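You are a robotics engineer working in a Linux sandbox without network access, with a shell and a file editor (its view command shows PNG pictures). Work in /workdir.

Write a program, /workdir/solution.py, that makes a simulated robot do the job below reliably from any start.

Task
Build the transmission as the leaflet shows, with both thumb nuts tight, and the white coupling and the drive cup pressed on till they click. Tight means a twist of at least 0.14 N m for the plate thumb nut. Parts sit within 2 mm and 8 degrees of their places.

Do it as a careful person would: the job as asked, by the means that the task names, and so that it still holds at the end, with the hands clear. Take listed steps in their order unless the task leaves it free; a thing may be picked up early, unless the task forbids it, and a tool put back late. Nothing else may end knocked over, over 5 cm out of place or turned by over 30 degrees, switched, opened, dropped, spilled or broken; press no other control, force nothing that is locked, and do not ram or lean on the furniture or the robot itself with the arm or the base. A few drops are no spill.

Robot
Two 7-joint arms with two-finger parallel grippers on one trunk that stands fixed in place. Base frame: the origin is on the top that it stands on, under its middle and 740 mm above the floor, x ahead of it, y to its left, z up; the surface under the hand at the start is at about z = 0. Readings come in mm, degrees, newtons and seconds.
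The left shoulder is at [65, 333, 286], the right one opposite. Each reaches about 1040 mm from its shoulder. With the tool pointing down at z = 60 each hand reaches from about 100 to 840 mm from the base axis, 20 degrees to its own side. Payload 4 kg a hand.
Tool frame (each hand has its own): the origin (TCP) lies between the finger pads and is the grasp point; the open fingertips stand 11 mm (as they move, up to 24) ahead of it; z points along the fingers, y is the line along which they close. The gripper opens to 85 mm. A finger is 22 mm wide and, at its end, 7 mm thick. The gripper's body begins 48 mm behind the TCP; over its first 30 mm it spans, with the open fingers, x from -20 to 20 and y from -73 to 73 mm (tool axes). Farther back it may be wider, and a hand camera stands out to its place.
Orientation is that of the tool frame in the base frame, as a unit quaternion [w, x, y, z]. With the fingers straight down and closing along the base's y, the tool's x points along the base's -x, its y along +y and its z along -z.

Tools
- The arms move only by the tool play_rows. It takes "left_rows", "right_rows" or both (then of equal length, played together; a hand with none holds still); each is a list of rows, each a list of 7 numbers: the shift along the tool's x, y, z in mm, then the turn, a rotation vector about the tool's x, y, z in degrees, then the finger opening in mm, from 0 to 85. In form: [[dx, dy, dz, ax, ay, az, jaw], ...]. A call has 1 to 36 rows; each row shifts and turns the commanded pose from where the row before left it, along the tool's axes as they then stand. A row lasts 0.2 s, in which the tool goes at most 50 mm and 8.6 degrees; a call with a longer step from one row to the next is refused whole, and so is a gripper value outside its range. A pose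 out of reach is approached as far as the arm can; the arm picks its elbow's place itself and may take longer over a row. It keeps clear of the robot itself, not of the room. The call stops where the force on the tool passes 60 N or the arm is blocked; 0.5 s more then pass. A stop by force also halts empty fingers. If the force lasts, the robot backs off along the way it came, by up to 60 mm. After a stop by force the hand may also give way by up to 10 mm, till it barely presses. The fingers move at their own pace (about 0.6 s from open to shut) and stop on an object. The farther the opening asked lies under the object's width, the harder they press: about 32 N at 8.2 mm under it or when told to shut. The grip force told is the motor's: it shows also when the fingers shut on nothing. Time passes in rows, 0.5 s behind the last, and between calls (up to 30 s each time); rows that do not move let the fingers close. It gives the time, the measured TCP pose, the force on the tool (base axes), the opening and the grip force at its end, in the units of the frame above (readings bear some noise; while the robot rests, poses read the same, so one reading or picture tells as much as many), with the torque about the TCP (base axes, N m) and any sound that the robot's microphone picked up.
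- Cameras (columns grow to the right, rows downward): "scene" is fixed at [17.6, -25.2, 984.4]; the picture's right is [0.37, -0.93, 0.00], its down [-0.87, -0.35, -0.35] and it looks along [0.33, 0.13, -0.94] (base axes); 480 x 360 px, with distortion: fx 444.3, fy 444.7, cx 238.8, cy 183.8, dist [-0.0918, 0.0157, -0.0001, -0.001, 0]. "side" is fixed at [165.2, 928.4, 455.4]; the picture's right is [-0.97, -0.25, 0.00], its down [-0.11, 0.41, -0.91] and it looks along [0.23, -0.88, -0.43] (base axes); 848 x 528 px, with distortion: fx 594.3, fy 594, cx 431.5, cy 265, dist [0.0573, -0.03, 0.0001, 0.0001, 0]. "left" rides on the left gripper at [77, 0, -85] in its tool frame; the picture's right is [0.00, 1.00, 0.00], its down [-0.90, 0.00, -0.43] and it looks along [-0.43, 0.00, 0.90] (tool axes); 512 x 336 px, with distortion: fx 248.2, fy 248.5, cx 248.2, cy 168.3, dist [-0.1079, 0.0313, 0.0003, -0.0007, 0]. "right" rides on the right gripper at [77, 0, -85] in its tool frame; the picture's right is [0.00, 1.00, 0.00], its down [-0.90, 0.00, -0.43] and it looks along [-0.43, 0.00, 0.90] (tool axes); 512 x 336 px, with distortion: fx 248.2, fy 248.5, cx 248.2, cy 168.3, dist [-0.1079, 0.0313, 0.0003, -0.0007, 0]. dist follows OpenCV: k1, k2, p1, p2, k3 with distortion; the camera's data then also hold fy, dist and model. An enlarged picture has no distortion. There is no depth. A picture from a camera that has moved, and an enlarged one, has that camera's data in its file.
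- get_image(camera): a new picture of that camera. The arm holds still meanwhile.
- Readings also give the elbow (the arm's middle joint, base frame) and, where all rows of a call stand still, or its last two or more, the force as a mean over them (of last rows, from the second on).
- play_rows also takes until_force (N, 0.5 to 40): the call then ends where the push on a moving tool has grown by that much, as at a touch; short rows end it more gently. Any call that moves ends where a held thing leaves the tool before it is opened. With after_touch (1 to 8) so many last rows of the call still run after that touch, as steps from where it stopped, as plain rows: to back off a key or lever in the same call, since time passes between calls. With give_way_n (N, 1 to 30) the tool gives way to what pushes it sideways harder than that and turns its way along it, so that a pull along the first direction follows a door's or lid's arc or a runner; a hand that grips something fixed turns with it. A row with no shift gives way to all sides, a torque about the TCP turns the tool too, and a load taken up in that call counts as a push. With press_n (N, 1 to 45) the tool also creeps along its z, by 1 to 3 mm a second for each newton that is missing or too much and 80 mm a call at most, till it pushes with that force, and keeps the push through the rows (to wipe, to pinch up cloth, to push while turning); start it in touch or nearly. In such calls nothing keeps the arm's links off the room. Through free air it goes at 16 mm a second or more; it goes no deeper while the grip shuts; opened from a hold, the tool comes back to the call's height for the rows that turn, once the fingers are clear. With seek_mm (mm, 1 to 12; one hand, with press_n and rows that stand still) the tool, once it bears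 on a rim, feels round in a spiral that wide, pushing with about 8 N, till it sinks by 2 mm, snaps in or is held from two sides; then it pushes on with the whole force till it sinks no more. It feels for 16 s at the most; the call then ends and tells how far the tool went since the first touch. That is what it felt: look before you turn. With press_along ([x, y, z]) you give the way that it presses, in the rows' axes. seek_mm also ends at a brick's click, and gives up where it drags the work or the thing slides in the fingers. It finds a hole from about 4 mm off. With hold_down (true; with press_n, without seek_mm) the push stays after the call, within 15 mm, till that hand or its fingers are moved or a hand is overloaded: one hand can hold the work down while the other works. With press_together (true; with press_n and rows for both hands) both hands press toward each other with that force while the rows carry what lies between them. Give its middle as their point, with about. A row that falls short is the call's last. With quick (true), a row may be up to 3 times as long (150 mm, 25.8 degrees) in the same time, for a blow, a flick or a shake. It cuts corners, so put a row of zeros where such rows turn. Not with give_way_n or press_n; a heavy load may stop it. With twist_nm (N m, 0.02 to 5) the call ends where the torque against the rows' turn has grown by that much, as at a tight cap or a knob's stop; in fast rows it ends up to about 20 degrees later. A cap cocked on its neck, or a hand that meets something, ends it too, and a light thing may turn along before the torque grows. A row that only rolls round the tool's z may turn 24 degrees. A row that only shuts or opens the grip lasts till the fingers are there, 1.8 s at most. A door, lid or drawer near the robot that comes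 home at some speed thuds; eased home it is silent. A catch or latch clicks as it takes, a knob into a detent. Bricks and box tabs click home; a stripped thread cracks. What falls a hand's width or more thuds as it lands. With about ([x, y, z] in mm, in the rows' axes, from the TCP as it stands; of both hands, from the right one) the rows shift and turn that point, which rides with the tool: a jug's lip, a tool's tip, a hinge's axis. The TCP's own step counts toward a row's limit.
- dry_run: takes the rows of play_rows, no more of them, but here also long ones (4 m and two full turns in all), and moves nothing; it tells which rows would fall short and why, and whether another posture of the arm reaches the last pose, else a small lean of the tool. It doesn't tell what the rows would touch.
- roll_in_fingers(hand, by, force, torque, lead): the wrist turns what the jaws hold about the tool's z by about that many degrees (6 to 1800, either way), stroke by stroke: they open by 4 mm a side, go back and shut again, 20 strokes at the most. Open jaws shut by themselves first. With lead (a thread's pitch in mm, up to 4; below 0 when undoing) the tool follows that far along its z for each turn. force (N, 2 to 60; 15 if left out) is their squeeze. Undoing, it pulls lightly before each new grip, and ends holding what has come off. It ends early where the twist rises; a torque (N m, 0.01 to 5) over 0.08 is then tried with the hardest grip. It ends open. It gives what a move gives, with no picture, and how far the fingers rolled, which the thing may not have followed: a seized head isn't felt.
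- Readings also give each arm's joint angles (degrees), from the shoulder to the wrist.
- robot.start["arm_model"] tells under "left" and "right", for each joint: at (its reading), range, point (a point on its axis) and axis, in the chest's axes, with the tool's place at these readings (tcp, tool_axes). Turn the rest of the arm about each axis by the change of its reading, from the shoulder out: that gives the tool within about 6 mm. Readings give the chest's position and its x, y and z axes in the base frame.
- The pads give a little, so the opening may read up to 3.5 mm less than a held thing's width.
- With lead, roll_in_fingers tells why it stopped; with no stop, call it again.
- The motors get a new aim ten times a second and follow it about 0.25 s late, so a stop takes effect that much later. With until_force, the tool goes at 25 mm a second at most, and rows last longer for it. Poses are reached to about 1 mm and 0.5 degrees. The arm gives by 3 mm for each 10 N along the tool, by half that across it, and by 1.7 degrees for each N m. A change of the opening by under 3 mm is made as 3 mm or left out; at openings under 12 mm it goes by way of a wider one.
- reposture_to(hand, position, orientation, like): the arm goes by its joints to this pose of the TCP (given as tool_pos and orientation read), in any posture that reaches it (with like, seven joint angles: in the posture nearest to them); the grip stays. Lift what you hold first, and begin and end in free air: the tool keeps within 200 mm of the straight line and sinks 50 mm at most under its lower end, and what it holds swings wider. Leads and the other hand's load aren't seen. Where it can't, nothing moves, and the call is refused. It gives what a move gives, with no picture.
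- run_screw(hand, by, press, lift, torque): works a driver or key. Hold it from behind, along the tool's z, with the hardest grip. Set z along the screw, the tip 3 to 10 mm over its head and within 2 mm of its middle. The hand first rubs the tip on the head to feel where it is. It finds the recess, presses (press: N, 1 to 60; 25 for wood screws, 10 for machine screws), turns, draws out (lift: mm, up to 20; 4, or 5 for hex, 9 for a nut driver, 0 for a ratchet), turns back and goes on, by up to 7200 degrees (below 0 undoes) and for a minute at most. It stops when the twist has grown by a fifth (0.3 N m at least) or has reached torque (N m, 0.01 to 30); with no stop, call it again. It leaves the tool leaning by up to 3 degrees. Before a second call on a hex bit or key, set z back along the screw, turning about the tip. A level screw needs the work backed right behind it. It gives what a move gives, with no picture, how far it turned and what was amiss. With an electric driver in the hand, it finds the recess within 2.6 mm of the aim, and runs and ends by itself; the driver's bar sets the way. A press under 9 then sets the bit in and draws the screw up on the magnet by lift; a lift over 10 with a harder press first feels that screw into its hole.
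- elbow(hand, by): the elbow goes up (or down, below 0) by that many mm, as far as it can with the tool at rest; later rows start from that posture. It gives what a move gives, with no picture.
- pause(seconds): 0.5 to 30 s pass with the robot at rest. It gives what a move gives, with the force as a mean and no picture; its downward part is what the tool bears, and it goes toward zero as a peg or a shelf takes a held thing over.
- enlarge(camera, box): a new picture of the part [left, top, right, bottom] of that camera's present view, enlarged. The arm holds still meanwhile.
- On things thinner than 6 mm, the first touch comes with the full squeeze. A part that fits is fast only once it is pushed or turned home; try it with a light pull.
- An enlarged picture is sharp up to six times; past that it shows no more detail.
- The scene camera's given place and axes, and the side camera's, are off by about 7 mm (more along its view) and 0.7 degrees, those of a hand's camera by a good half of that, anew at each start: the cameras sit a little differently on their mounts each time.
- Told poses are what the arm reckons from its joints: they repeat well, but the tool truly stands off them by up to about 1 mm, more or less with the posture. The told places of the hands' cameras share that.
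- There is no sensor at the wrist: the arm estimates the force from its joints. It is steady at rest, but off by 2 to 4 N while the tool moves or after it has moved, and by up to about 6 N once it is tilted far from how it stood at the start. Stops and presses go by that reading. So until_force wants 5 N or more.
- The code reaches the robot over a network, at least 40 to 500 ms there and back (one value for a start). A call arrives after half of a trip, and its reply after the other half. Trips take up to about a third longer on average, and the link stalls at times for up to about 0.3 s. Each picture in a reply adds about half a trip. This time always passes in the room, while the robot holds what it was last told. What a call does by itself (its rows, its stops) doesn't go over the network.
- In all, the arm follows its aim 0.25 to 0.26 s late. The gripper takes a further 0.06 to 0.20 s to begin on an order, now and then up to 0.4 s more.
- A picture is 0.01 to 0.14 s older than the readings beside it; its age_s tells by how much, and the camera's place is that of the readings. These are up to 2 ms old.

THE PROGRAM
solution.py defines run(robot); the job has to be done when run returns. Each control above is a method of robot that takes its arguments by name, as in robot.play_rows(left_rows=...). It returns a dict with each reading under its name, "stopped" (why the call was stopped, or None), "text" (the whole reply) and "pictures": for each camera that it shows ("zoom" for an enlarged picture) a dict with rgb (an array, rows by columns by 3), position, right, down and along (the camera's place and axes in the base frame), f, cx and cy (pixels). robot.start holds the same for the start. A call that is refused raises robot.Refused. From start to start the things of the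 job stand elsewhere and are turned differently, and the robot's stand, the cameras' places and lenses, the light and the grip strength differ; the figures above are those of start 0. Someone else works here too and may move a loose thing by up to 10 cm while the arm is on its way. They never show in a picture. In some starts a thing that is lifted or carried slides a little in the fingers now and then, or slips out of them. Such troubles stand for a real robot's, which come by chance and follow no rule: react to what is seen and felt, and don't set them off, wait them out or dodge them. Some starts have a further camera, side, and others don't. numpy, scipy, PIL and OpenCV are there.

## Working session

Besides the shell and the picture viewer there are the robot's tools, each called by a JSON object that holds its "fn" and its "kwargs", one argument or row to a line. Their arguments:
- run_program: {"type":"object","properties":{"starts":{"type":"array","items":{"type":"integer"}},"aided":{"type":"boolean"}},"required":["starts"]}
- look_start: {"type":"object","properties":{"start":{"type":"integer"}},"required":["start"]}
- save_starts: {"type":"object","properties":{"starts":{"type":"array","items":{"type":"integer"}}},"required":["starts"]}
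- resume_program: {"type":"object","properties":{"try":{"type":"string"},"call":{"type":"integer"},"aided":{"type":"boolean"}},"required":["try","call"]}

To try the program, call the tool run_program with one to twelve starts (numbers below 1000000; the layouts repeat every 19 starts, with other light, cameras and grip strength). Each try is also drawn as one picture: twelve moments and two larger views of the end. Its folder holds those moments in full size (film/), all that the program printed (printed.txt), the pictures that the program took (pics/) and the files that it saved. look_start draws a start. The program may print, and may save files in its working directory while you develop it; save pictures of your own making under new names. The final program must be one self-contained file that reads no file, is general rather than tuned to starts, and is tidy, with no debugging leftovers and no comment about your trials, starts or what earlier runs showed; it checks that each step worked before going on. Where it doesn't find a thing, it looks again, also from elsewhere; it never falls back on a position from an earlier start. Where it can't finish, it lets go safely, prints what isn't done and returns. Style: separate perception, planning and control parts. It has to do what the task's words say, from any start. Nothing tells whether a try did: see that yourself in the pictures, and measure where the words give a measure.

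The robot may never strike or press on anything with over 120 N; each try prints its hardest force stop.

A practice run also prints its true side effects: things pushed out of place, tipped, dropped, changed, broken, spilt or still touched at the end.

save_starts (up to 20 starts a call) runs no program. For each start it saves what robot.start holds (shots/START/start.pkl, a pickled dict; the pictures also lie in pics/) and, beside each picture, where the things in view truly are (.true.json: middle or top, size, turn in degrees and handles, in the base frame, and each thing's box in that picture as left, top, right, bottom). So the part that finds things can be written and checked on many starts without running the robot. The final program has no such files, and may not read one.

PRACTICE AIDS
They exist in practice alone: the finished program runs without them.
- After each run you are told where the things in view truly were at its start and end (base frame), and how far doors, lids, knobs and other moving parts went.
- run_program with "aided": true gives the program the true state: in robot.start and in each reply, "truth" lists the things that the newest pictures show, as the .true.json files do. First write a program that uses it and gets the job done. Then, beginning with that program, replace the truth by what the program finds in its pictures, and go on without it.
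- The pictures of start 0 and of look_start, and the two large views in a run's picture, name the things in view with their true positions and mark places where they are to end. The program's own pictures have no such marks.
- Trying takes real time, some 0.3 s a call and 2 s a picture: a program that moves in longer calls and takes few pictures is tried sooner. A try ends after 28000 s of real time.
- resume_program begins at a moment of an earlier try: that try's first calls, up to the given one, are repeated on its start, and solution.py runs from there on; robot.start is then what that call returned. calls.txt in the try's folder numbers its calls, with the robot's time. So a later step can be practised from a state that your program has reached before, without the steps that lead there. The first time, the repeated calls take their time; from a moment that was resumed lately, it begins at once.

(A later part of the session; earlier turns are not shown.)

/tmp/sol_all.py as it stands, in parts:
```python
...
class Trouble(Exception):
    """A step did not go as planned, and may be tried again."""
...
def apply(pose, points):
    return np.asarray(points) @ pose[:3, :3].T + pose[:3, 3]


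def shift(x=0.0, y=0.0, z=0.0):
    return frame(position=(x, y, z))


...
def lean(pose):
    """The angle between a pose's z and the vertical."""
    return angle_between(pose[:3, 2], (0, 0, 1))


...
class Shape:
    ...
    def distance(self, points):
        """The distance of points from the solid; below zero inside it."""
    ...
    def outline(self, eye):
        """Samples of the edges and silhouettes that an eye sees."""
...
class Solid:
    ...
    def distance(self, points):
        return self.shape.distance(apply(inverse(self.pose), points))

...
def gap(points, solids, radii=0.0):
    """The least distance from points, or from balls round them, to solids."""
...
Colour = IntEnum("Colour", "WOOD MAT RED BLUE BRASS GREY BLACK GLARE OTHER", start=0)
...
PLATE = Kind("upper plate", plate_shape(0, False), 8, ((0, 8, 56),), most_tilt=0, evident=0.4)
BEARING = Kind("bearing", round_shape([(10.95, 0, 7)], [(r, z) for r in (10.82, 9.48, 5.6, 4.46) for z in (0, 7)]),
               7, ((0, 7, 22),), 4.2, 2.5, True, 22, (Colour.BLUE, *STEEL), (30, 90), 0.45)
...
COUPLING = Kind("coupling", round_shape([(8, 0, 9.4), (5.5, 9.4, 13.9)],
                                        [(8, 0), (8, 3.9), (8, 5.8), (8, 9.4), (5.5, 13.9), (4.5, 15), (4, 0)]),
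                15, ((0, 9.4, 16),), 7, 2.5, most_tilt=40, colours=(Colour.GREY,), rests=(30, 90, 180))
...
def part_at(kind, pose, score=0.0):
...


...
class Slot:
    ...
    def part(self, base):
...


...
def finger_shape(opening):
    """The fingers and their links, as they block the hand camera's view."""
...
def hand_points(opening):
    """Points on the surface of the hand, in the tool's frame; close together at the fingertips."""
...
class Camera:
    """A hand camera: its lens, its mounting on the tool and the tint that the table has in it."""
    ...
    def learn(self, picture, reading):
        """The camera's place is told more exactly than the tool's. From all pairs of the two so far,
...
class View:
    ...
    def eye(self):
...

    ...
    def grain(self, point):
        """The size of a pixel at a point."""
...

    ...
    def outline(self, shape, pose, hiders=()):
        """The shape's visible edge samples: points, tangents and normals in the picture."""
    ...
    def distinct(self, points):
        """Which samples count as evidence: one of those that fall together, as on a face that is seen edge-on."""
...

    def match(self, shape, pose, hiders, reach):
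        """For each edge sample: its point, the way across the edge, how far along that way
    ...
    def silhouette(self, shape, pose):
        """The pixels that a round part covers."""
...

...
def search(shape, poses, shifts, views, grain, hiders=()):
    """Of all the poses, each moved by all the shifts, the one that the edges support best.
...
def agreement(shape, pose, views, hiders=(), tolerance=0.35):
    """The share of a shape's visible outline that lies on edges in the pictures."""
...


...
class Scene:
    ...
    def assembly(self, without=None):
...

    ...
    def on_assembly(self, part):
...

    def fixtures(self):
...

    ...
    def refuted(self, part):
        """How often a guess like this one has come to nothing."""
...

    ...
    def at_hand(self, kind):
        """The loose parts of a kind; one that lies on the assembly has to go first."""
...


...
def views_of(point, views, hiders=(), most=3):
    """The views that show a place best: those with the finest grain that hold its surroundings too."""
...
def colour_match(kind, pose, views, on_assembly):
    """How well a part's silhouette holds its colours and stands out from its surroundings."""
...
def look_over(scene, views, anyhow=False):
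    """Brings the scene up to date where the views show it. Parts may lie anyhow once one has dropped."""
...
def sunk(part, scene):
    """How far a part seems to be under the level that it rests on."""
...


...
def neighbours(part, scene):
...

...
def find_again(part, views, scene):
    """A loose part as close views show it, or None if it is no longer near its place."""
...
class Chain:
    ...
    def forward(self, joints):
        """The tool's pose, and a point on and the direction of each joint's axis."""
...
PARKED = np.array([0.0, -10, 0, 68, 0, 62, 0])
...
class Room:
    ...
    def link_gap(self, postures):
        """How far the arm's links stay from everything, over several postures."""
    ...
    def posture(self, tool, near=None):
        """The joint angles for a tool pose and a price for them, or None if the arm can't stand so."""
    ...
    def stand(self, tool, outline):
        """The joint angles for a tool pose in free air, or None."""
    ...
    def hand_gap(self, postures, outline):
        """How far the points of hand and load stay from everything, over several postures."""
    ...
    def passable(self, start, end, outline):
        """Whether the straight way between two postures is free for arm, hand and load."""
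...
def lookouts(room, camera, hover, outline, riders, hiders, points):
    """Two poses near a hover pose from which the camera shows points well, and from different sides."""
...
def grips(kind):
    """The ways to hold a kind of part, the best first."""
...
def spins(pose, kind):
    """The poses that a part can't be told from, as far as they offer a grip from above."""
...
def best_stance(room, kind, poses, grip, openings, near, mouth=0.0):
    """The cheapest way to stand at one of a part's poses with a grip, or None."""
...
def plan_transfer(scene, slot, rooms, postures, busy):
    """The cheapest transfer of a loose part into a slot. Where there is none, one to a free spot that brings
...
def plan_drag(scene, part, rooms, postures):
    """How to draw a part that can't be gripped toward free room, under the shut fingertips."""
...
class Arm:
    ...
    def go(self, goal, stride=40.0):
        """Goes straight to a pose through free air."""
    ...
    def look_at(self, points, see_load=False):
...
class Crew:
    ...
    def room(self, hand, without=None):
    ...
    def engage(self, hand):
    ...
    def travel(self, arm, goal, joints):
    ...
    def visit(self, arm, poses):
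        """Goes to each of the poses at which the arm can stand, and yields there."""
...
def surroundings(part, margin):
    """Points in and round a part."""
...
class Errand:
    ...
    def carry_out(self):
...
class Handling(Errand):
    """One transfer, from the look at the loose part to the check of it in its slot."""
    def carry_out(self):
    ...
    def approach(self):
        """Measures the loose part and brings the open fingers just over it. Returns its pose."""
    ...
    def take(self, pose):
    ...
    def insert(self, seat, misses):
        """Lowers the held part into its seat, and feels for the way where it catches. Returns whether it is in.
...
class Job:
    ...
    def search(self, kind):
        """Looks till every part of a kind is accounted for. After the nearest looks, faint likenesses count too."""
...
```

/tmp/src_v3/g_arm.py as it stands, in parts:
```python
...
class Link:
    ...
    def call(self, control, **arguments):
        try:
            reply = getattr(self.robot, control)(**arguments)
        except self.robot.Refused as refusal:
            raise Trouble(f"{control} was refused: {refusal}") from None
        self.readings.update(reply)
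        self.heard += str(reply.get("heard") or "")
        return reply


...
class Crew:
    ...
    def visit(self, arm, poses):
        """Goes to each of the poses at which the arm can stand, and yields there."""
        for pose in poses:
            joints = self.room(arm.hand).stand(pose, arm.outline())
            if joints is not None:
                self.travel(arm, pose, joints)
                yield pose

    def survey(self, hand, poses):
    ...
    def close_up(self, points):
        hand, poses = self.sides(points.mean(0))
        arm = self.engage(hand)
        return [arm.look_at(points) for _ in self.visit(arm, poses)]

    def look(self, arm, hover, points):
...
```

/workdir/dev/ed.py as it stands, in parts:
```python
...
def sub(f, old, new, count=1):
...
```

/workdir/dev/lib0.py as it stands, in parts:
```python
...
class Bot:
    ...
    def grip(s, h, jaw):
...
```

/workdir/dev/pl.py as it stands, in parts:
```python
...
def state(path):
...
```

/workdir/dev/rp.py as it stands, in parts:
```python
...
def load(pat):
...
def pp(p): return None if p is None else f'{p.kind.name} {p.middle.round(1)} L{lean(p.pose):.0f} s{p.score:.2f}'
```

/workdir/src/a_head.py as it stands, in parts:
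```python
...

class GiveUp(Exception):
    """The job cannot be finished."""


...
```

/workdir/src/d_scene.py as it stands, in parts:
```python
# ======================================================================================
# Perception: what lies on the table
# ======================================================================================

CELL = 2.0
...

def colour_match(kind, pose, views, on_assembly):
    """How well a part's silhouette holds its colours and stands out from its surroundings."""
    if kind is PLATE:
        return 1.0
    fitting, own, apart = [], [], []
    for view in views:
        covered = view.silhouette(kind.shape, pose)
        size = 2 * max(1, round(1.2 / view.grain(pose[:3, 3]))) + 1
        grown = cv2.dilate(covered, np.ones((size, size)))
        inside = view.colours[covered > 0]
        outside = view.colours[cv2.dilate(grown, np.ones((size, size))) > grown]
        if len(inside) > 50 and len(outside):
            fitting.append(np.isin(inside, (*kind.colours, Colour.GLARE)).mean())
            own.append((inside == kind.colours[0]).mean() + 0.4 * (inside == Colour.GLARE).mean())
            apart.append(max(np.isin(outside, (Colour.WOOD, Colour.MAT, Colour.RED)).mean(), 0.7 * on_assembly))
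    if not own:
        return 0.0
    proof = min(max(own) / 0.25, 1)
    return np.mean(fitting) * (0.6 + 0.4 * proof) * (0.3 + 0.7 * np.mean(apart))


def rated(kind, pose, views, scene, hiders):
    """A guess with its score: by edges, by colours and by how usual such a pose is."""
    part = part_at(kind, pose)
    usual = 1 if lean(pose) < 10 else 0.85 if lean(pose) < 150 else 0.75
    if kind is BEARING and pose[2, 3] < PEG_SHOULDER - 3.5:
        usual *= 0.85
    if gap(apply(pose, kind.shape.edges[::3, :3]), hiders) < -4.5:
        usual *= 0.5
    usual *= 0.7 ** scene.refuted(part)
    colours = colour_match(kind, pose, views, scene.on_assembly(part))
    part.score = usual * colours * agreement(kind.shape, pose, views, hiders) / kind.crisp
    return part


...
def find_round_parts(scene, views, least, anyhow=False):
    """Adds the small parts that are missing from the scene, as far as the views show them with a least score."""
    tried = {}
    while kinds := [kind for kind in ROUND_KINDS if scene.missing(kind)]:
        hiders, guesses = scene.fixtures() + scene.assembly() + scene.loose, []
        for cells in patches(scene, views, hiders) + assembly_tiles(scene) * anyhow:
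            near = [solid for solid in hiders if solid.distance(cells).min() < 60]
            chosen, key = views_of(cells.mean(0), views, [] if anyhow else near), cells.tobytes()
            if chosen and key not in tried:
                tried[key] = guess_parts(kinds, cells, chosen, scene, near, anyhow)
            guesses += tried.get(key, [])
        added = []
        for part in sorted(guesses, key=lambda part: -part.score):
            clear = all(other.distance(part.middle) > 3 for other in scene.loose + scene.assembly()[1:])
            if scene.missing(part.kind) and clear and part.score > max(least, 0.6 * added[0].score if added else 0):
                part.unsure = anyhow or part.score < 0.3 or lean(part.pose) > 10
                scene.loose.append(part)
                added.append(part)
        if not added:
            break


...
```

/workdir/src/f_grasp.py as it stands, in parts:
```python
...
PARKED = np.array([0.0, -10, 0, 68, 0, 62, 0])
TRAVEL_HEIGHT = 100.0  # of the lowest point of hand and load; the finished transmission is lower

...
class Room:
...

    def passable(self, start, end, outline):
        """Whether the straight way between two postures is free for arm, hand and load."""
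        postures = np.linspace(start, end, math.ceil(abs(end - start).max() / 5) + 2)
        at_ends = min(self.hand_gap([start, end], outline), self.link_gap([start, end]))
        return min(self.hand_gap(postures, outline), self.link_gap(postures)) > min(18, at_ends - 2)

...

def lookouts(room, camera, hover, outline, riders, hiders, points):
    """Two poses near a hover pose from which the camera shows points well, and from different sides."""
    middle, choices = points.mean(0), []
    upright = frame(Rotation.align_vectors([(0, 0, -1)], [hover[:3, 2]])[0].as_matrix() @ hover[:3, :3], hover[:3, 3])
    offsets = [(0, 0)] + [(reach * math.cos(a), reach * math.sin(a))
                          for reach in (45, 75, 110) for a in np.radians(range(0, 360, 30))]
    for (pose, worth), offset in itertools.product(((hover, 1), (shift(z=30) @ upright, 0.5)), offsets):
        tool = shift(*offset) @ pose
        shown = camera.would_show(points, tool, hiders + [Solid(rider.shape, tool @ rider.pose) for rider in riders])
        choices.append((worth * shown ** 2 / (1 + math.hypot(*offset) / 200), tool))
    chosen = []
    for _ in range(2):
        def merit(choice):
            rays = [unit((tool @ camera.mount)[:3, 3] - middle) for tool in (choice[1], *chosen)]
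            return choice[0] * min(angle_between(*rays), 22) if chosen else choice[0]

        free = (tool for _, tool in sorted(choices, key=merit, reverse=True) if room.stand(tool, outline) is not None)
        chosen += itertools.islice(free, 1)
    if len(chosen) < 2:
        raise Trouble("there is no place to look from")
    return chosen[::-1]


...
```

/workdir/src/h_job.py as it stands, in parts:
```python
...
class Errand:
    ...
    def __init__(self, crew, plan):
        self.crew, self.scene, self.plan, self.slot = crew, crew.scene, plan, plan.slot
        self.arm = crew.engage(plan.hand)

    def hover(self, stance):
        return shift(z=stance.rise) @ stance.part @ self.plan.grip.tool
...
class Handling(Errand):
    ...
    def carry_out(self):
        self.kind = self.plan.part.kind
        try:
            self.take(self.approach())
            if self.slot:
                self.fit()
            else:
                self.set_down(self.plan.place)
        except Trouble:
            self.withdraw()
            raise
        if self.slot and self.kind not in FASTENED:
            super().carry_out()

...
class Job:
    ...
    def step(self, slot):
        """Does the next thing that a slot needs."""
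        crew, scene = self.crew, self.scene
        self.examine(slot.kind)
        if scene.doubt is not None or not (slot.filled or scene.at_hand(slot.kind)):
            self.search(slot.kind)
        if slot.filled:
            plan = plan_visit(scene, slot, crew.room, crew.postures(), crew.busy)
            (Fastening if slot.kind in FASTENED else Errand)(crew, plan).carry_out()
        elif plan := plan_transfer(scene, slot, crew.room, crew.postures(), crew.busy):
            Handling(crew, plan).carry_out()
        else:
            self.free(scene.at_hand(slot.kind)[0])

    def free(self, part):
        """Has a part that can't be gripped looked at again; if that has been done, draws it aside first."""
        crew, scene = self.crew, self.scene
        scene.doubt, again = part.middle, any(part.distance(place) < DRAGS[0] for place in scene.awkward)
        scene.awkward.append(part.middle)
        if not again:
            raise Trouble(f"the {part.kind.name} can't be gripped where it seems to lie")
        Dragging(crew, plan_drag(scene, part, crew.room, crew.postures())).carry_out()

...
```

```bash
cd /workdir/dev; cat > /tmp/v3.py <<'E'
import sys; sys.path.insert(0,'/workdir/dev')
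from pl import *
path='021_start102/state0553'
scene,rooms,post_,busy=state(path)
st=pickle.load(open('/workdir/runs/'+path+'.pkl','rb'))
slot=[s for s in scene.slots if not s.done][0]
r=plan_transfer(scene,slot,rooms,post_,busy)
print(r.hand,r.grip.tilt,r.pick.joints,r.pick.rise)
d=st['arms']['left']; T,C=d['pairs'][-1]
cam=Camera(dict(d['lens'],rgb=np.zeros((336,512,3))),T); cam.pairs=d['pairs'][:-1]; cam.learn(dict(right=C[:3,0],down=C[:3,1],along=C[:3,2],position=C[:3,3]),T); cam.correction=d['corr']
hover=shift(z=r.pick.rise)@r.pick.part@r.grip.tool; room=rooms('left'); out=hand_points(32)[::4]
pts=surroundings(r.part,8)
ps=lookouts(room,cam,hover,out,[Solid(finger_shape(32),np.eye(4))],[s for s in scene.fixtures()+scene.loose if s.distance(pts.mean(0))>5],pts)
js=[room.stand(p,out) for p in ps]+[r.pick.joints]
for p,j in zip(ps+[hover],js): print(p[:3,3],j,room.hand_gap([j],out),room.link_gap([j]))
for a,b in zip(js,js[1:]):
    ps=np.linspace(a,b,12); print([round(room.hand_gap([p],out)) for p in ps],[round(room.link_gap([p])) for p in ps])
for g in grips(COUPLING)[:30]:
    s=best_stance(rooms('right',r.part),COUPLING,spins(r.part.pose,COUPLING),g,[32,25],PARKED)
    print(g.tilt,round(g.cost,1),s and round(s.cost,1),end='; ')
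E
python3 /tmp/v3.py
```

```text
left -15 [  79.53   35.48    0.     94.44  -15.27   39.57 -128.62] 99.83104955147301
[  31.83 -216.76  127.94] [  88.41   34.64   -0.     96.08  -12.9    37.09 -138.97] 23.094421862707236 37.95581249647276
[ 106.83 -216.76  127.94] [  79.52   35.45   -0.     94.46  -15.24   39.53 -128.66] 25.151990005972024 53.48642748264055
[ 106.83 -216.76  127.94] [  79.53   35.48    0.     94.44  -15.27   39.57 -128.62] 25.105354816555902 53.39856524219738
[23, 21, 20, 18, 18, 18, 19, 19, 19, 21, 23, 25] [38, 37, 37, 38, 38, 40, 41, 43, 45, 47, 50, 53]
[25, 25, 25, 25, 25, 25, 25, 25, 25, 25, 25, 25] [53, 53, 53, 53, 53, 53, 53, 53, 53, 53, 53, 53]
0 0.0 None; 5 0.4 None; 5 0.6 None; -5 0.6 None; -5 0.8 None; 10 0.8 None; 10 1.0 None; -10 1.2 None; 15 1.2 None; -10 1.4 None; 15 1.4 None; 0 1.5 None; 22 1.8 None; 22 1.8 None; 22 1.8 None; -15 1.9 None; 5 1.9 None; 22 2.0 None; 22 2.0 None; 22 2.0 None; -15 2.1 None; -5 2.1 None; 10 2.4 None; 22 2.4 None; 30 2.5 None; 30 2.5 None; 30 2.6 None; 22 2.6 None; 30 2.7 None; 30 2.7 None; 
```

```bash
cd /workdir/dev; cp -r ../src /tmp/src_v4; cat > /tmp/e1.py <<'E'
import sys; sys.path.insert(0,'/workdir/dev')
from ed import *
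import ed
print([n for n in dir(ed) if len(n)==1])
sub(A,'''class GiveUp(Exception):''','''class NoWay(Trouble):
    """The arm can't get to where it was meant to go."""


class GiveUp(Exception):''')
sub(D,'''def colour_match(kind, pose, views, on_assembly):
    """How well a part's silhouette holds its colours and stands out from its surroundings."""
    if kind is PLATE:
        return 1.0
    fitting, own, apart = [], [], []
''','''def colour_match(kind, pose, views, crowded):
    """How well a part's silhouette holds its colours and, unless it is crowded, stands out from the table."""
    if kind is PLATE:
        return 1.0
    fitting, own, apart = [], [], []
    colour = Colour.GREY if kind is BEARING and 60 < lean(pose) < 120 else kind.colours[0]
''')
sub(D,'''own.append((inside == kind.colours[0]).mean()''','''own.append((inside == colour).mean()''')
sub(D,'''0.7 * on_assembly))''','''0.7 * crowded))''')
sub(D,'''def rated(kind, pose, views, scene, hiders):
    """A guess with its score: by edges, by colours and by how usual such a pose is."""
    part = part_at(kind, pose)
''','''def doubles(part, other):
    """Whether a guess is so near a known part of its kind that it may be a second reading of that one."""
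    x, y, z = part.middle - other.middle
    return other.shape is part.shape and math.hypot(x, y) < 13 and abs(z) < 22


def rated(kind, pose, views, scene, hiders):
    """A guess with its score: by edges, by colours and by how usual such a pose is."""
    part, room = part_at(kind, pose), gap(apply(pose, kind.shape.edges[::3, :3]), hiders)
''')
sub(D,'''    if gap(apply(pose, kind.shape.edges[::3, :3]), hiders) < -4.5:
        usual *= 0.5
    usual *= 0.7 ** scene.refuted(part)
    colours = colour_match(kind, pose, views, scene.on_assembly(part))
''','''    if room < -4.5:
        usual *= 0.5
    for other in hiders:
        if doubles(part, other):
            usual *= 0.4 * (other.distance(part.middle) > 2.5)
    usual *= 0.7 ** scene.refuted(part)
    colours = colour_match(kind, pose, views, room < 6 or scene.on_assembly(part))
''')
sub(D,'''            chosen, key = views_of(cells.mean(0), views, [] if anyhow else near), cells.tobytes()
''','''            chosen, key = views_of(cells.mean(0), views, [] if anyhow else near), (cells.tobytes(), len(near))
''')
sub(D,'''            clear = all(other.distance(part.middle) > 3 for other in scene.loose + scene.assembly()[1:])
''','''            clear = all(other.distance(part.middle) > 3 for other in scene.loose + scene.assembly()[1:])
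            clear = clear and not any(doubles(part, other) for other in added)
''')
between(F,'''    def passable(self''','''

# ======================================================================================
# Planning: where to look from''','''    def passable(self, start, end, outline, room):
        """Whether the straight way between two postures leaves room for arm, hand and load."""
        postures = np.linspace(start, end, math.ceil(abs(end - start).max() / 5) + 2)
        at_ends = min(self.hand_gap([start, end], outline), self.link_gap([start, end]))
        return min(self.hand_gap(postures, outline), self.link_gap(postures)) > min(room, at_ends - 2)

    def detours(self, start, end, outline):
        """Postures over and inward of the straight way between two others."""
        vias = [PARKED]
        for share, rise in itertools.product((0.5, 0, 1), (60, 150, 260)):
            between = start + share * (end - start)
            tool = shift(z=rise) @ self.chain.forward(between)[0]
            inward = (330, 0.55 * self.column.pose[1, 3], tool[2, 3]) - tool[:3, 3]
            for pull in (0, 0.5, 1):
                found = self.posture(shift(*(pull * inward)) @ tool, between)
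                vias += [found[0]] if found and found[1] < 3 else []
        return [via for via in vias if self.hand_gap([via], outline) > 20]

    def route(self, start, end, outline):
        """The postures by which the arm gets from one to another: with ample room if it can, else with less."""
        if self.passable(start, end, outline, AMPLE_ROOM):
            return [end]
        nodes = [start, *self.detours(start, end, outline), end]
        free = cache(lambda a, b, room: self.passable(nodes[a], nodes[b], outline, room))
        ways = [list(itertools.pairwise((0, *via, len(nodes) - 1))) for count in (0, 1, 2)
                for via in itertools.permutations(range(1, len(nodes) - 1), count)]
        ways.sort(key=lambda legs: sum(20 + abs(nodes[a] - nodes[b])[:6].max() for a, b in legs))
        for room, legs in itertools.product((AMPLE_ROOM, LEAST_ROOM), ways):
            if all(free(*leg, room) for leg in (legs[0], *legs[::-1])):
                return [nodes[b] for _, b in legs]
        raise NoWay("there is no free way for the arm")
''')
sub(F,'''TRAVEL_HEIGHT = 100.0 ''','''AMPLE_ROOM, LEAST_ROOM = 18.0, 10.0  # round the arm on its way
TRAVEL_HEIGHT = 100.0 ''')
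sub(F,'''        raise Trouble("there is no place to look from")''','''        raise NoWay("there is no place to look from")''')
sub(G,'''raise Trouble(f"{control} was refused: {refusal}")''','''raise NoWay(f"{control} was refused: {refusal}")''')
sub(G,'''        except Trouble:
            if not splits or abs(arm.joints - start).max() > 0.5:
                raise''','''        except NoWay:
            if not splits:
                raise''')
sub(G,'''        """Goes to each of the poses at which the arm can stand, and yields there."""
        for pose in poses:
            joints = self.room(arm.hand).stand(pose, arm.outline())
            if joints is not None:
                self.travel(arm, pose, joints)
                yield pose
''','''        """Goes to each of the poses that the arm can get to, and yields there."""
        for pose in poses:
            joints = self.room(arm.hand).stand(pose, arm.outline())
            if joints is not None:
                with contextlib.suppress(NoWay):
                    self.travel(arm, pose, joints)
                    yield pose
''')
sub(G,'''        return [arm.look_at(points) for _ in self.visit(arm, poses)]
''','''        return [arm.look_at(points) for _ in self.visit(arm, poses)]
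''') if 0 else None
s=open(G).read()
old='''hiders, points)
        return [arm.look_at(points) for _ in self.visit(arm, poses)]'''
assert s.count(old)==1
s=s.replace(old,'''hiders, points)
        views = [arm.look_at(points) for _ in self.visit(arm, poses)]
        if len(views) < len(poses):
            raise NoWay("there is no free way to a place to look from")
        return views''')
open(G,'w').write(s)
E
python3 /tmp/e1.py; python3 /tmp/v2.py; cat ed.py; python3 --version
```

```text
['A', 'B', 'C', 'D', 'E', 'F', 'G', 'H', 'T']
021_start101/d111 leaflet dist 9.067669653151881 relief [0.]
 views 2
   False bearing [498.  197.9  10.1] L90 s0.32 agree 0.56 col 0.75 gap 0.7
   True bearing [498.3 198.2   7.6] L90 s0.33 agree 0.64 col 0.75 gap -0.7
 views 2
   False bearing [498.  197.9  10.1] L90 s0.32 agree 0.56 col 0.75 gap 0.7
   True bearing [498.3 198.2   7.6] L90 s0.33 agree 0.64 col 0.75 gap -0.7
  patch 719 [505.4  210.56  14.  ]
021_start100/d102 leaflet dist 126.14240934833397 relief [0.]
 views 3
   False bearing [370.5 -22.3  10.7] L94 s0.44 agree 0.53 col 0.98 gap 2.8
   True bearing [370.5 -22.3  10.3] L94 s0.34 agree 0.53 col 0.98 gap 2.8
 views 3
   False bearing [370.5 -22.3  10.7] L94 s0.44 agree 0.53 col 0.98 gap 2.8
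   True bearing [370.5 -22.3  10.3] L94 s0.34 agree 0.53 col 0.98 gap 2.8
  patch 193 [370. -22.  14.]
  tile 3 bearing [370.5 -22.3  10.3] L94 s0.34
021_start100/d113 leaflet dist 126.14240934833397 relief [0.]
 views 3
   False bearing [364.4 -27.7  26.2] L96 s0.24 agree 0.31 col 0.81 gap -0.4
   True bearing [371.1 -22.1   9.8] L98 s0.30 agree 0.49 col 0.93 gap 3.3
 views 3
   False bearing [371.  -22.   10.6] L98 s0.38 agree 0.48 col 0.93 gap 3.1
   True bearing [371.1 -22.1   9.8] L98 s0.30 agree 0.49 col 0.93 gap 3.3
  patch 193 [369.88 -22.    14.  ]
  tile 3 bearing [371.1 -22.1   9.8] L82 s0.30
A,B,C,D,E,F,G,H=['/workdir/src/'+n for n in ('a_head.py','b_kit.py','c_see.py','d_scene.py','e_plan.py','f_grasp.py','g_arm.py','h_job.py')]
T='/workdir/dev/t_debug.py'
def sub(f, old, new, count=1):
    s=open(f).read()
    assert old in s, (f, old)
    open(f,'w').write(s.replace(old,new,count))
def between(f, start, end, new):
    s=open(f).read(); a=s.index(start); b=s.index(end,a+1) if end else len(s)
    open(f,'w').write(s[:a]+new+s[b:])
Python 3.13.15
```

```bash
cd /workdir/dev; cat > /tmp/e2.py <<'E'
import sys; sys.path.insert(0,'/workdir/dev')
from ed import *
sub(H,'''        self.arm = crew.engage(plan.hand)

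    def hover(self, stance):''','''        self.arm, self.goal = crew.engage(plan.hand), plan.place

    def attempt(self):
        """Carries the errand out. Where the arm finds no way, the next plan is to take another."""
        try:
            self.carry_out()
        except NoWay:
            self.scene.failed.append(self.goal.part @ self.plan.grip.tool)
            raise

    def hover(self, stance):''')
sub(H,'''        self.kind = self.plan.part.kind
        try:
            self.take(self.approach())
''','''        self.kind, self.goal = self.plan.part.kind, self.plan.pick
        try:
            self.take(self.approach())
            self.goal = self.plan.place
''')
sub(H,'''(crew, plan).carry_out()
        elif''','''(crew, plan).attempt()
        elif''')
sub(H,'''Handling(crew, plan).carry_out()''','''Handling(crew, plan).attempt()''')
sub(H,'''crew.postures())).carry_out()''','''crew.postures())).attempt()''')
E
python3 /tmp/e2.py; cat > /tmp/v4.py <<'E'
import sys; sys.path.insert(0,'/workdir/dev')
from pl import *
from multiprocessing import Pool
def f(a):
    name,stp=a
    views,args=load(name); scene=args[0]; t=time.time()
    old=[p.middle for p in scene.loose]
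    look_over(scene,views,True)
    out=f'{name} {time.time()-t:.0f}s '+'; '.join(pp(p) for p in scene.loose if p.kind is BEARING)
    sc2,rooms,post_,busy=state(stp)
    sc2.loose[:]=[p for p in scene.loose if p.kind is not BEARING or lean(p.pose)>60]
    slot=[s for s in sc2.slots if not s.done][0]; t=time.time()
    try:
        r=plan_transfer(sc2,slot,rooms,post_,busy)
        if r: out+=f'\n  {r.hand} tilt {r.grip.tilt} cost {r.cost:.1f} pick lean {180-lean(r.pick.part@r.grip.tool):.0f} '+('' if r.slot else f'RELAY {r.place.part[:3,3]} L{lean(r.place.part):.0f}')
        else:
            d=plan_drag(sc2,sc2.at_hand(BEARING)[0],rooms,post_); out+=f'\n  drag {d.hand} {d.way} {d.grip.tilt}'
    except Trouble as e: out+=f'\n  {e}'
    return out+f' {time.time()-t:.0f}s'
for r in Pool(2).map(f,[('021_start100/d102','021_start100/state0505'),('021_start101/d111','021_start101/state0468')]): print(r)
E
export OMP_NUM_THREADS=1 OPENBLAS_NUM_THREADS=1; ls ../runs/021_start100/state0[45]* ../runs/021_start101/state0[34]* | xargs -n20 basename -a | tr '\n' ' '; python3 /tmp/v4.py
```

```text
state0407.pkl state0436.pkl state0454.pkl state0505.pkl state0527.pkl state0549.pkl state0571.pkl state0593.pkl state0309.pkl state0339.pkl state0357.pkl state0388.pkl state0433.pkl state0439.pkl state0468.pkl state0474.pkl 021_start100/d102 36s bearing [230.3 162.5  17.1] L0 s0.67; bearing [243.7 -37.6   3.5] L0 s0.68; bearing [370.5 -22.2  10.2] L86 s0.34
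  right tilt 75 cost 9.8 pick lean 11 RELAY [176.97  78.25  13.82] L90 247s
021_start101/d111 77s bearing [272.8  74.1  22.3] L80 s0.37
  right tilt 40 cost 10.6 pick lean 40 RELAY [200. 140.   6.] L0 32s
```

```bash
cd /workdir/runs; ls -d 0* | cut -c1-3 | uniq -c | tr '\n' ' '; grep -H "again bearing" 01[89]_*/printed.txt 02*/printed.txt | awk '{ok=0; for(i=1;i<=NF;i++){ if($i=="None") ok=1; if($i=="lean" && $(i+1)>20) ok=1 } if(ok) print}' | sed 's/\/printed.txt:[^]]*]//; s/again bearing//; s/moved \[[^]]*\]//; s/hd [-0-9.]*//; s/truth\[sealed bearing/T[/' | cut -c1-130 | tr -s ' ' | grep -v start100 | head -70
```

```text
      1 002       1 003       1 004       1 005       1 006       1 007       1 008       4 009      12 010       3 011       1 012       1 013       4 014       1 015       8 016      12 017       1 018       1 019      12 020      12 021 021_start101 d103 1.3s None
021_start101 d108 1.7s None
021_start101 d109 1.7s None
021_start101 d112 1.8s None
021_start101 d115 1.4s None
021_start101 d121 0.8s [311.3 52.31 62.53] lean 39.9 s0.38 
021_start101 d126 2.2s None
021_start101 d127 1.9s [288.73 8.21 21.96] lean 89.6 s0.26 
021_start101 d128 1.1s None
021_start101 d140 2.1s [308.55 81.09 68.32] lean 45.6 s0.35 
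021_start101 d160 1.9s None
021_start101 d165 2.0s [309.89 83.46 62.42] lean 22.0 s0.40 
021_start101 d170 2.5s None
021_start101 d186 1.0s [309.53 81.47 71.27] lean 35.3 s0.35 
021_start101 d187 2.0s [310.47 81.21 63.95] lean 34.2 s0.27 
021_start101 d188 0.9s [307.01 80.51 59.52] lean 31.2 s0.42 
021_start101 d193 2.1s [501.38 197.01 10.65] lean 89.1 s0.29 
021_start101 d195 2.1s [439.35 439.58 21.01] lean 88.6 s0.30 
```

```bash
cd /workdir/runs; cut -c1-170 021_start101/printed.txt | grep -v '^ *$' | grep -v "  base d\|  hand d\|  seat d" | tail -14; grep -c "again" 020_*/printed.txt | tr '\n' ' '; grep -h "again bearing" 020_*/printed.txt | awk '{ok=0; for(i=1;i<=NF;i++){ if($i=="None") ok=1; if($i=="lean" && $(i+1)>10) ok=1 } if(ok) print}' | cut -c1-150; cat > /tmp/v5.py <<'E'
import sys; sys.path.insert(0,'/workdir/dev')
from rp import *
for n in 'd103 d108 d109 d112 d115 d118 d121 d126 d127 d128 d140 d141 d142 d143 d153 d160 d165 d170 d186 d187 d188 d193 d195'.split():
    views,args=load('021_start101/'+n); part,scene=args[0],args[1]
    part=min(scene.loose,key=lambda p:np.linalg.norm(p.middle-part.middle))
    r=find_again(part,views,scene)
    hid=neighbours(part,scene)
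    print(n,len(views),pp(part),'->',pp(r), r and f'agree {agreement(r.shape,r.pose,views,hid):.2f} sunk {sunk(r,scene):.1f} blue {[round(float((v.colours[v.silhouette(r.shape,r.pose)>0]==Colour.BLUE).mean()),2) for v in views]}')
E
cd ../dev; python3 /tmp/v5.py
```

```text
[1491 t3278] NO PLAN upper axle bearing 221.6s
upper axle bearing: the bearing can't be gripped where it seems to lie
[1507 t3328]   over d194 13.7s 12 views; missing [] new bearing [438. 436.  20.] L51 s0.32 ;
[1513 t3363]   again bearing d195 2.1s [439.35 439.58  21.01] lean 88.6 hd 94.9 moved [1.32 7.1  1.27] s0.30 
[1513 t3363] NO PLAN upper axle bearing 221.6s
upper axle bearing: the bearing can't be gripped where it seems to lie
[1529 t3413]   over d196 4.9s 12 views; missing ['bearing'] new 
[1545 t3438]   over d198 27.8s 12 views; missing ['bearing'] new 
[1588 t3503]   over d200 74.4s 32 views; missing ['bearing'] new 
[1588 t3503] NO PLAN upper axle bearing 4.5s
upper axle bearing: the bearing can't be gripped where it seems to lie
Giving up: the upper axle bearing can't be fitted
Not done: upper axle bearing, thumb nut at the motor end, thumb nut at the axle end, drive cup, coupling
TROUBLES 15 ['357:upper motor bearing:the right arm was stopped: stopped in row 3 (right hand): the held thi', '388:upper motor bearing:the right arm was stopped: stopped
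020_start53/printed.txt:10 020_start54/printed.txt:21 020_start55/printed.txt:36 020_start56/printed.txt:28 020_start57/printed.txt:38 020_start58/printed.txt:20 020_start59/printed.txt:23 020_start60/printed.txt:33 020_start61/printed.txt:5 020_start62/printed.txt:17 020_start63/printed.txt:21 020_start64/printed.txt:23 d103 2 bearing [240.  101.7   3.5] L0 s0.62 -> None None
d108 3 bearing [292.3 -39.2  31.2] L79 s0.26 -> None None
d109 3 bearing [269.9 108.2  24.6] L78 s0.23 -> bearing [270.9  95.   22. ] L87 s0.22 agree 0.31 sunk 4.2 blue [0.0, 0.0, 0.0]
d112 3 bearing [286.1  -1.6  50.9] L80 s0.22 -> bearing [286.3  -0.5  51.9] L81 s0.29 agree 0.39 sunk -25.6 blue [0.0, 0.0, 0.0]
d115 3 bearing [421.2 -45.1  17.5] L0 s0.24 -> None None
d118 3 bearing [318.5  81.9  76.1] L9 s0.45 -> None None
d121 3 bearing [313.4  53.8  68.8] L43 s0.42 -> None None
d126 3 bearing [288.2 -31.7  22.3] L80 s0.22 -> bearing [292.2 -35.1  50.8] L101 s0.21 agree 0.29 sunk 3.1 blue [0.0, 0.0, 0.0]
d127 3 bearing [285.3   7.   22.7] L89 s0.25 -> bearing [285.3   7.7  22. ] L90 s0.35 agree 0.48 sunk 4.1 blue [0.0, 0.0, 0.0]
d128 2 bearing [285.3   7.7  22. ] L90 s0.26 -> bearing [280.1  13.1  26. ] L85 s0.23 agree 0.32 sunk 0.3 blue [0.0, 0.0]
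d140 3 bearing [318.7  81.6  76.7] L11 s0.38 -> None None
d141 2 bearing [311.   81.3  70.8] L46 s0.35 -> None None
d142 2 bearing [318.4  83.1  71.3] L5 s0.35 -> None None
d143 2 bearing [311.6  82.5  66.6] L8 s0.35 -> None None
d153 3 bearing [318.3  80.2  78.3] L30 s0.38 -> None None
d160 3 bearing [275.3  67.7  22.9] L78 s0.25 -> bearing [276.5  66.7  51.2] L81 s0.30 agree 0.42 sunk -25.2 blue [0.0, 0.0, 0.0]
d165 3 bearing [319.6  80.6  78.3] L18 s0.30 -> None None
d170 3 bearing [285.4  -0.6  30.4] L77 s0.30 -> None None
d186 3 bearing [318.3  80.7  76.6] L10 s0.47 -> None None
d187 2 bearing [311.6  81.4  74.1] L35 s0.35 -> bearing [325.9  77.4  77.3] L9 s0.25 agree 0.32 sunk -5.7 blue [0.13, 0.18]
d188 3 bearing [312.4  81.6  66.8] L34 s0.35 -> None None
d193 3 bearing [498.4 198.7   9.3] L90 s0.20 -> bearing [498.3 198.7  10.7] L89 s0.42 agree 0.72 sunk 0.2 blue [0.0, 0.0, 0.0]
d195 3 bearing [438.  436.   19.8] L51 s0.32 -> None None
```

```bash
cd /workdir/dev; cat > /tmp/v6.py <<'E'
import sys,re; sys.path.insert(0,'/workdir/dev')
from rp import *
from scipy import linalg
from multiprocessing import Pool
def bal(shape,pose,views,hid):
    out=[]
    for v in views:
        w=max(0.35,v.grain(apply(pose,shape.middle)))
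        pts,across,off,wt=v.match(shape,pose,hid,1.5*w)
        k=v.distinct(pts)
        if len(k)<10: continue
        e=(wt*np.exp(-0.5*(off/w)**2))[k]; n=(across@v.pose[:3,:3])[k,:2]
        lam=linalg.eigh((n*e[:,None]).T@n,n.T@n+3*np.eye(2),eigvals_only=True); out.append((*lam,len(k)))
    return np.array(out)
def f(a):
    n,tag=a
    views,args=load(n); part,scene=args[0],args[1]
    part=min(scene.loose,key=lambda p:np.linalg.norm(p.middle-part.middle))
    r=find_again(part,views,scene)
    if not r or lean(r.pose)<20: return None
    hid=neighbours(part,scene); b=bal(r.shape,r.pose,views,hid); lo,hi=np.average(b[:,:2],0,b[:,2])
    return f'{tag} {n[9:]} {pp(r)} ag {agreement(r.shape,r.pose,views,hid):.2f} sunk {sunk(r,scene):.1f} lo {lo:.2f} hi {hi:.2f} ratio {lo/hi:.2f}'
jobs=[]
for fn in sorted(glob.glob('/workdir/runs/02[01]_*/printed.txt')):
    for l in open(fn):
        m=re.search(r'again .* (d\d+) ',l)
        if m and 'plate' not in l and ('None' in l or float(re.search(r'lean (\S+)',l)[1])>20) and 'start100' not in fn:
            jobs.append((fn.split('/')[-2]+'/'+m[1],'T' if 'truth' in l else '-'))
print(len(jobs))
for r in Pool(2).map(f,jobs):
    if r: print(r)
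E
export OMP_NUM_THREADS=1 OPENBLAS_NUM_THREADS=1; python3 /tmp/v6.py | tr -s ' '
```

```text
111
T 53/d052 large gear [158.6 282.3 24.9] L37 s0.42 ag 0.43 sunk 0.4 lo 0.38 hi 0.49 ratio 0.77
- 53/d058 large gear [154.4 259.5 24.8] L36 s0.40 ag 0.40 sunk 0.4 lo 0.34 hi 0.47 ratio 0.73
T 54/d068 sleeve [ 378. -125.9 8.8] L87 s0.32 ag 0.40 sunk -0.2 lo 0.32 hi 0.50 ratio 0.65
T 54/d069 sleeve [ 379.1 -123.6 8.2] L88 s0.55 ag 0.67 sunk 0.0 lo 0.62 hi 0.73 ratio 0.85
T 55/d053 idler gear [495.2 104.7 18.8] L51 s0.43 ag 0.47 sunk 0.0 lo 0.37 hi 0.57 ratio 0.66
T 55/d054 idler gear [495. 104.3 18.4] L51 s0.45 ag 0.47 sunk 0.4 lo 0.41 hi 0.52 ratio 0.79
T 55/d172 coupling [340.3 18.5 72.1] L114 s0.49 ag 0.79 sunk -0.1 lo 0.72 hi 0.80 ratio 0.90
T 55/d173 coupling [340.4 18.1 71.7] L114 s0.37 ag 0.82 sunk -0.4 lo 0.80 hi 0.84 ratio 0.95
T 55/d177 coupling [219. 80.4 7.9] L90 s0.42 ag 0.84 sunk 0.1 lo 0.81 hi 0.87 ratio 0.93
T 55/d181 coupling [239.8 -79.8 8.1] L90 s0.49 ag 0.77 sunk -0.1 lo 0.70 hi 0.84 ratio 0.84
T 55/d185 coupling [241.6 -0.2 8. ] L91 s0.58 ag 0.78 sunk 0.0 lo 0.69 hi 0.83 ratio 0.84
T 55/d189 coupling [220.7 59.8 7.9] L90 s0.45 ag 0.78 sunk 0.1 lo 0.74 hi 0.84 ratio 0.88
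T 55/d193 coupling [240. 0.4 8. ] L90 s0.55 ag 0.75 sunk 0.1 lo 0.65 hi 0.80 ratio 0.81
T 55/d197 coupling [220.3 59.6 8.1] L89 s0.45 ag 0.78 sunk -0.1 lo 0.74 hi 0.82 ratio 0.90
T 55/d201 coupling [240.7 0.3 7.9] L91 s0.55 ag 0.76 sunk 0.1 lo 0.68 hi 0.82 ratio 0.83
T 55/d205 coupling [220. 60.4 8.1] L90 s0.47 ag 0.79 sunk -0.1 lo 0.75 hi 0.84 ratio 0.89
T 55/d209 coupling [241.1 -0.7 8.2] L91 s0.57 ag 0.77 sunk -0.1 lo 0.68 hi 0.82 ratio 0.83
T 55/d213 coupling [219.5 59.7 8. ] L90 s0.46 ag 0.80 sunk -0.0 lo 0.76 hi 0.84 ratio 0.91
T 55/d217 coupling [240.3 -0. 7.9] L90 s0.52 ag 0.72 sunk 0.2 lo 0.57 hi 0.79 ratio 0.71
T 55/d221 coupling [220.8 59.9 8.3] L90 s0.47 ag 0.79 sunk -0.2 lo 0.75 hi 0.84 ratio 0.88
T 55/d225 coupling [239.7 1.2 7.9] L91 s0.57 ag 0.76 sunk 0.2 lo 0.69 hi 0.80 ratio 0.86
T 56/d175 coupling [314.3 92. 71.7] L179 s0.48 ag 0.80 sunk 0.0 lo 0.75 hi 0.84 ratio 0.90
T 56/d176 coupling [314.8 92. 71.5] L179 s0.50 ag 0.69 sunk 0.3 lo 0.61 hi 0.78 ratio 0.78
T 56/d180 coupling [ 260.8 -137.6 14.8] L91 s0.51 ag 0.63 sunk 0.2 lo 0.58 hi 0.72 ratio 0.80
T 56/d184 coupling [ 261. -137.2 15.2] L97 s0.52 ag 0.63 sunk -0.0 lo 0.58 hi 0.73 ratio 0.79
T 57/d033 small gear [466.5 32.8 13.4] L88 s0.54 ag 0.59 sunk 0.1 lo 0.56 hi 0.63 ratio 0.90
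T 57/d034 small gear [466.4 33. 13.4] L86 s0.53 ag 0.56 sunk 0.4 lo 0.54 hi 0.59 ratio 0.91
T 57/d038 small gear [307.9 -82.2 20. ] L90 s0.52 ag 0.55 sunk -0.0 lo 0.43 hi 0.64 ratio 0.67
T 57/d039 small gear [307.9 -80.9 19.6] L90 s0.44 ag 0.43 sunk 0.4 lo 0.34 hi 0.51 ratio 0.68
T 57/d170 coupling [464.2 132.5 8.4] L89 s0.56 ag 0.71 sunk -0.3 lo 0.61 hi 0.75 ratio 0.82
T 57/d171 coupling [464.8 132.4 8.1] L90 s0.60 ag 0.79 sunk -0.1 lo 0.70 hi 0.83 ratio 0.85
T 57/d175 coupling [238.7 0.3 8. ] L90 s0.53 ag 0.80 sunk 0.1 lo 0.76 hi 0.84 ratio 0.90
T 57/d179 coupling [299.8 -79.4 14.9] L90 s0.66 ag 0.83 sunk 0.1 lo 0.77 hi 0.89 ratio 0.86
T 57/d180 coupling [298.7 -78.9 15.2] L90 s0.60 ag 0.73 sunk -0.1 lo 0.72 hi 0.77 ratio 0.94
T 57/d181 coupling [300.1 -79.4 14.9] L90 s0.66 ag 0.82 sunk 0.1 lo 0.77 hi 0.87 ratio 0.89
T 57/d182 coupling [299.1 -79.2 14.9] L89 s0.62 ag 0.73 sunk 0.1 lo 0.72 hi 0.76 ratio 0.94
T 57/d183 coupling [300.1 -79.4 15.2] L90 s0.61 ag 0.83 sunk -0.1 lo 0.79 hi 0.87 ratio 0.91
T 57/d184 coupling [299. -79.1 15.2] L90 s0.61 ag 0.73 sunk -0.1 lo 0.71 hi 0.77 ratio 0.93
T 57/d185 coupling [300. -79.4 15. ] L90 s0.66 ag 0.84 sunk -0.0 lo 0.79 hi 0.89 ratio 0.88
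T 57/d186 coupling [299.2 -79.2 14.8] L89 s0.63 ag 0.72 sunk 0.3 lo 0.70 hi 0.75 ratio 0.94
T 57/d187 coupling [300. -79.4 15.2] L90 s0.66 ag 0.84 sunk -0.2 lo 0.79 hi 0.90 ratio 0.88
T 58/d041 small gear [459.9 136.8 13. ] L89 s0.44 ag 0.50 sunk 0.1 lo 0.42 hi 0.61 ratio 0.68
T 58/d042 small gear [457.7 137.9 12.6] L90 s0.33 ag 0.43 sunk 0.3 lo 0.32 hi 0.53 ratio 0.60
T 58/d058 large gear [464.3 358.2 25.2] L37 s0.49 ag 0.46 sunk 0.1 lo 0.40 hi 0.51 ratio 0.77
T 58/d059 large gear [464.8 358.5 25.1] L37 s0.38 ag 0.38 sunk 0.3 lo 0.34 hi 0.43 ratio 0.79
T 58/d064 large gear [270.2 -16. 19.8] L125 s0.48 ag 0.45 sunk 0.1 lo 0.39 hi 0.52 ratio 0.75
T 58/d065 large gear [269.4 -16.5 19.5] L125 s0.58 ag 0.68 sunk 0.3 lo 0.66 hi 0.70 ratio 0.95
T 58/d069 large gear [ 324.6 -143.3 31.9] L36 s0.49 ag 0.43 sunk 0.4 lo 0.35 hi 0.51 ratio 0.68
T 58/d070 large gear [ 324.8 -143.8 32.1] L37 s0.35 ag 0.40 sunk 0.1 lo 0.37 hi 0.44 ratio 0.85
T 58/d078 sleeve [233.6 145.5 8.3] L89 s0.55 ag 0.66 sunk -0.3 lo 0.57 hi 0.72 ratio 0.79
T 58/d087 sleeve [233.8 145.7 7.9] L90 s0.56 ag 0.77 sunk 0.1 lo 0.74 hi 0.79 ratio 0.93
T 59/d037 small gear [362.3 109.7 12.7] L90 s0.47 ag 0.48 sunk 0.2 lo 0.37 hi 0.60 ratio 0.62
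T 59/d038 small gear [362. 108.9 12.7] L91 s0.40 ag 0.43 sunk 0.2 lo 0.30 hi 0.54 ratio 0.55
T 60/d049 idler gear [425.6 226.6 15.9] L118 s0.40 ag 0.41 sunk 0.4 lo 0.35 hi 0.49 ratio 0.70
T 60/d050 idler gear [424.8 227. 15.8] L120 s0.33 ag 0.36 sunk 0.4 lo 0.33 hi 0.39 ratio 0.83
T 60/d054 idler gear [202.2 39.2 16.5] L92 s0.47 ag 0.39 sunk 0.5 lo 0.30 hi 0.48 ratio 0.62
T 60/d070 sleeve [237.2 235.4 8.1] L90 s0.56 ag 0.73 sunk -0.2 lo 0.66 hi 0.78 ratio 0.85
T 60/d079 sleeve [235.2 235. 7.9] L90 s0.45 ag 0.66 sunk -0.0 lo 0.60 hi 0.73 ratio 0.83
T 60/d083 sleeve [200.8 40.6 7.8] L90 s0.47 ag 0.58 sunk 0.2 lo 0.50 hi 0.67 ratio 0.74
T 62/d038 small gear [139.9 287. 10.5] L89 s0.59 ag 0.59 sunk 2.6 lo 0.54 hi 0.67 ratio 0.80
T 62/d042 small gear [155.4 121.9 12.2] L91 s0.44 ag 0.40 sunk 0.7 lo 0.36 hi 0.44 ratio 0.81
T 62/d043 small gear [155.1 122.1 12.5] L91 s0.49 ag 0.43 sunk 0.5 lo 0.37 hi 0.47 ratio 0.79
T 62/d047 small gear [155.8 122.2 12.6] L91 s0.50 ag 0.48 sunk 0.3 lo 0.38 hi 0.56 ratio 0.68
T 62/d051 small gear [156.4 121.9 12.4] L90 s0.51 ag 0.45 sunk 0.6 lo 0.39 hi 0.49 ratio 0.78
T 62/d055 small gear [158.8 123.2 12.5] L92 s0.52 ag 0.43 sunk 0.4 lo 0.35 hi 0.50 ratio 0.70
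T 63/d179 coupling [287.2 96.3 70.9] L90 s0.49 ag 0.75 sunk -0.1 lo 0.69 hi 0.76 ratio 0.90
T 63/d180 coupling [287. 96.5 70.9] L90 s0.42 ag 0.82 sunk -0.1 lo 0.80 hi 0.85 ratio 0.95
T 63/d184 coupling [ 320.6 -140.7 15. ] L90 s0.58 ag 0.79 sunk 0.0 lo 0.75 hi 0.84 ratio 0.88
T 64/d063 sleeve [402.5 51.8 8.6] L92 s0.26 ag 0.32 sunk -0.3 lo 0.25 hi 0.38 ratio 0.66
T 64/d072 sleeve [400.8 53.3 10.3] L82 s0.39 ag 0.45 sunk -0.5 lo 0.35 hi 0.52 ratio 0.67
T 64/d073 sleeve [403.5 49.7 8.2] L91 s0.23 ag 0.34 sunk 0.0 lo 0.25 hi 0.44 ratio 0.57
T 64/d074 sleeve [403.1 50.6 8.1] L89 s0.26 ag 0.37 sunk -0.1 lo 0.31 hi 0.42 ratio 0.73
T 64/d075 sleeve [403.8 49.6 9.8] L82 s0.27 ag 0.36 sunk 0.0 lo 0.24 hi 0.47 ratio 0.50
- 101/d109 bearing [270.9 95. 22. ] L87 s0.22 ag 0.31 sunk 4.2 lo 0.15 hi 0.34 ratio 0.44
- 101/d112 bearing [286.3 -0.5 51.9] L81 s0.29 ag 0.39 sunk -25.6 lo 0.17 hi 0.44 ratio 0.38
- 101/d126 bearing [292.2 -35.1 50.8] L101 s0.21 ag 0.29 sunk 3.1 lo 0.13 hi 0.32 ratio 0.41
- 101/d127 bearing [285.3 7.7 22. ] L90 s0.35 ag 0.48 sunk 4.1 lo 0.19 hi 0.60 ratio 0.32
- 101/d128 bearing [280.1 13.1 26. ] L85 s0.23 ag 0.32 sunk 0.3 lo 0.19 hi 0.42 ratio 0.46
- 101/d160 bearing [276.5 66.7 51.2] L81 s0.30 ag 0.42 sunk -25.2 lo 0.29 hi 0.45 ratio 0.64
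- 101/d193 bearing [498.3 198.7 10.7] L89 s0.42 ag 0.72 sunk 0.2 lo 0.58 hi 0.74 ratio 0.79
- 103/d055 large gear [115.6 115.7 24.8] L36 s0.47 ag 0.40 sunk 0.4 lo 0.32 hi 0.48 ratio 0.67
- 103/d056 large gear [115.6 115.9 25.1] L36 s0.46 ag 0.44 sunk 0.2 lo 0.40 hi 0.49 ratio 0.82
- 103/d064 sleeve [245.7 402.3 8. ] L90 s0.57 ag 0.67 sunk -0.1 lo 0.56 hi 0.75 ratio 0.74
- 103/d073 sleeve [246.9 402.8 7.6] L90 s0.51 ag 0.67 sunk 0.4 lo 0.66 hi 0.70 ratio 0.95
- 104/d028 small gear [211.1 139.1 19.5] L91 s0.60 ag 0.55 sunk 0.4 lo 0.45 hi 0.65 ratio 0.69
- 104/d029 small gear [212.5 139.1 19.4] L90 s0.52 ag 0.42 sunk 0.6 lo 0.35 hi 0.48 ratio 0.73
- 104/d041 idler gear [250.9 -10.2 15.8] L120 s0.47 ag 0.42 sunk 0.4 lo 0.35 hi 0.50 ratio 0.71
- 104/d042 idler gear [250.2 -9.1 15.6] L123 s0.54 ag 0.48 sunk 0.3 lo 0.44 hi 0.56 ratio 0.78
- 105/d052 sleeve [300.8 406.8 8.8] L89 s0.58 ag 0.70 sunk -0.7 lo 0.61 hi 0.76 ratio 0.81
- 105/d061 sleeve [300.8 407.3 7.6] L90 s0.55 ag 0.69 sunk 0.3 lo 0.69 hi 0.71 ratio 0.97
- 106/d044 small gear [246.4 521.9 12.7] L91 s0.66 ag 0.67 sunk 0.2 lo 0.67 hi 0.74 ratio 0.90
- 106/d045 small gear [244.1 522.2 12.5] L91 s0.48 ag 0.46 sunk 0.4 lo 0.38 hi 0.57 ratio 0.66
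- 106/d133 thumb nut [ 282.1 -356.1 11.1] L34 s0.46 ag 0.48 sunk -0.7 lo 0.43 hi 0.53 ratio 0.81
- 106/d144 thumb nut [ 282. -356.3 10.2] L34 s0.40 ag 0.58 sunk 0.2 lo 0.53 hi 0.64 ratio 0.84
- 108/d052 sleeve [183. 276.1 9. ] L86 s0.32 ag 0.39 sunk -0.1 lo 0.31 hi 0.49 ratio 0.64
- 108/d061 sleeve [182.8 279.2 7.8] L90 s0.63 ag 0.75 sunk 0.1 lo 0.72 hi 0.79 ratio 0.90
- 110/d057 large gear [127.2 168.1 25.1] L36 s0.57 ag 0.54 sunk 0.1 lo 0.45 hi 0.63 ratio 0.71
- 110/d058 large gear [126.9 168.2 25. ] L36 s0.57 ag 0.54 sunk 0.2 lo 0.43 hi 0.64 ratio 0.67
```

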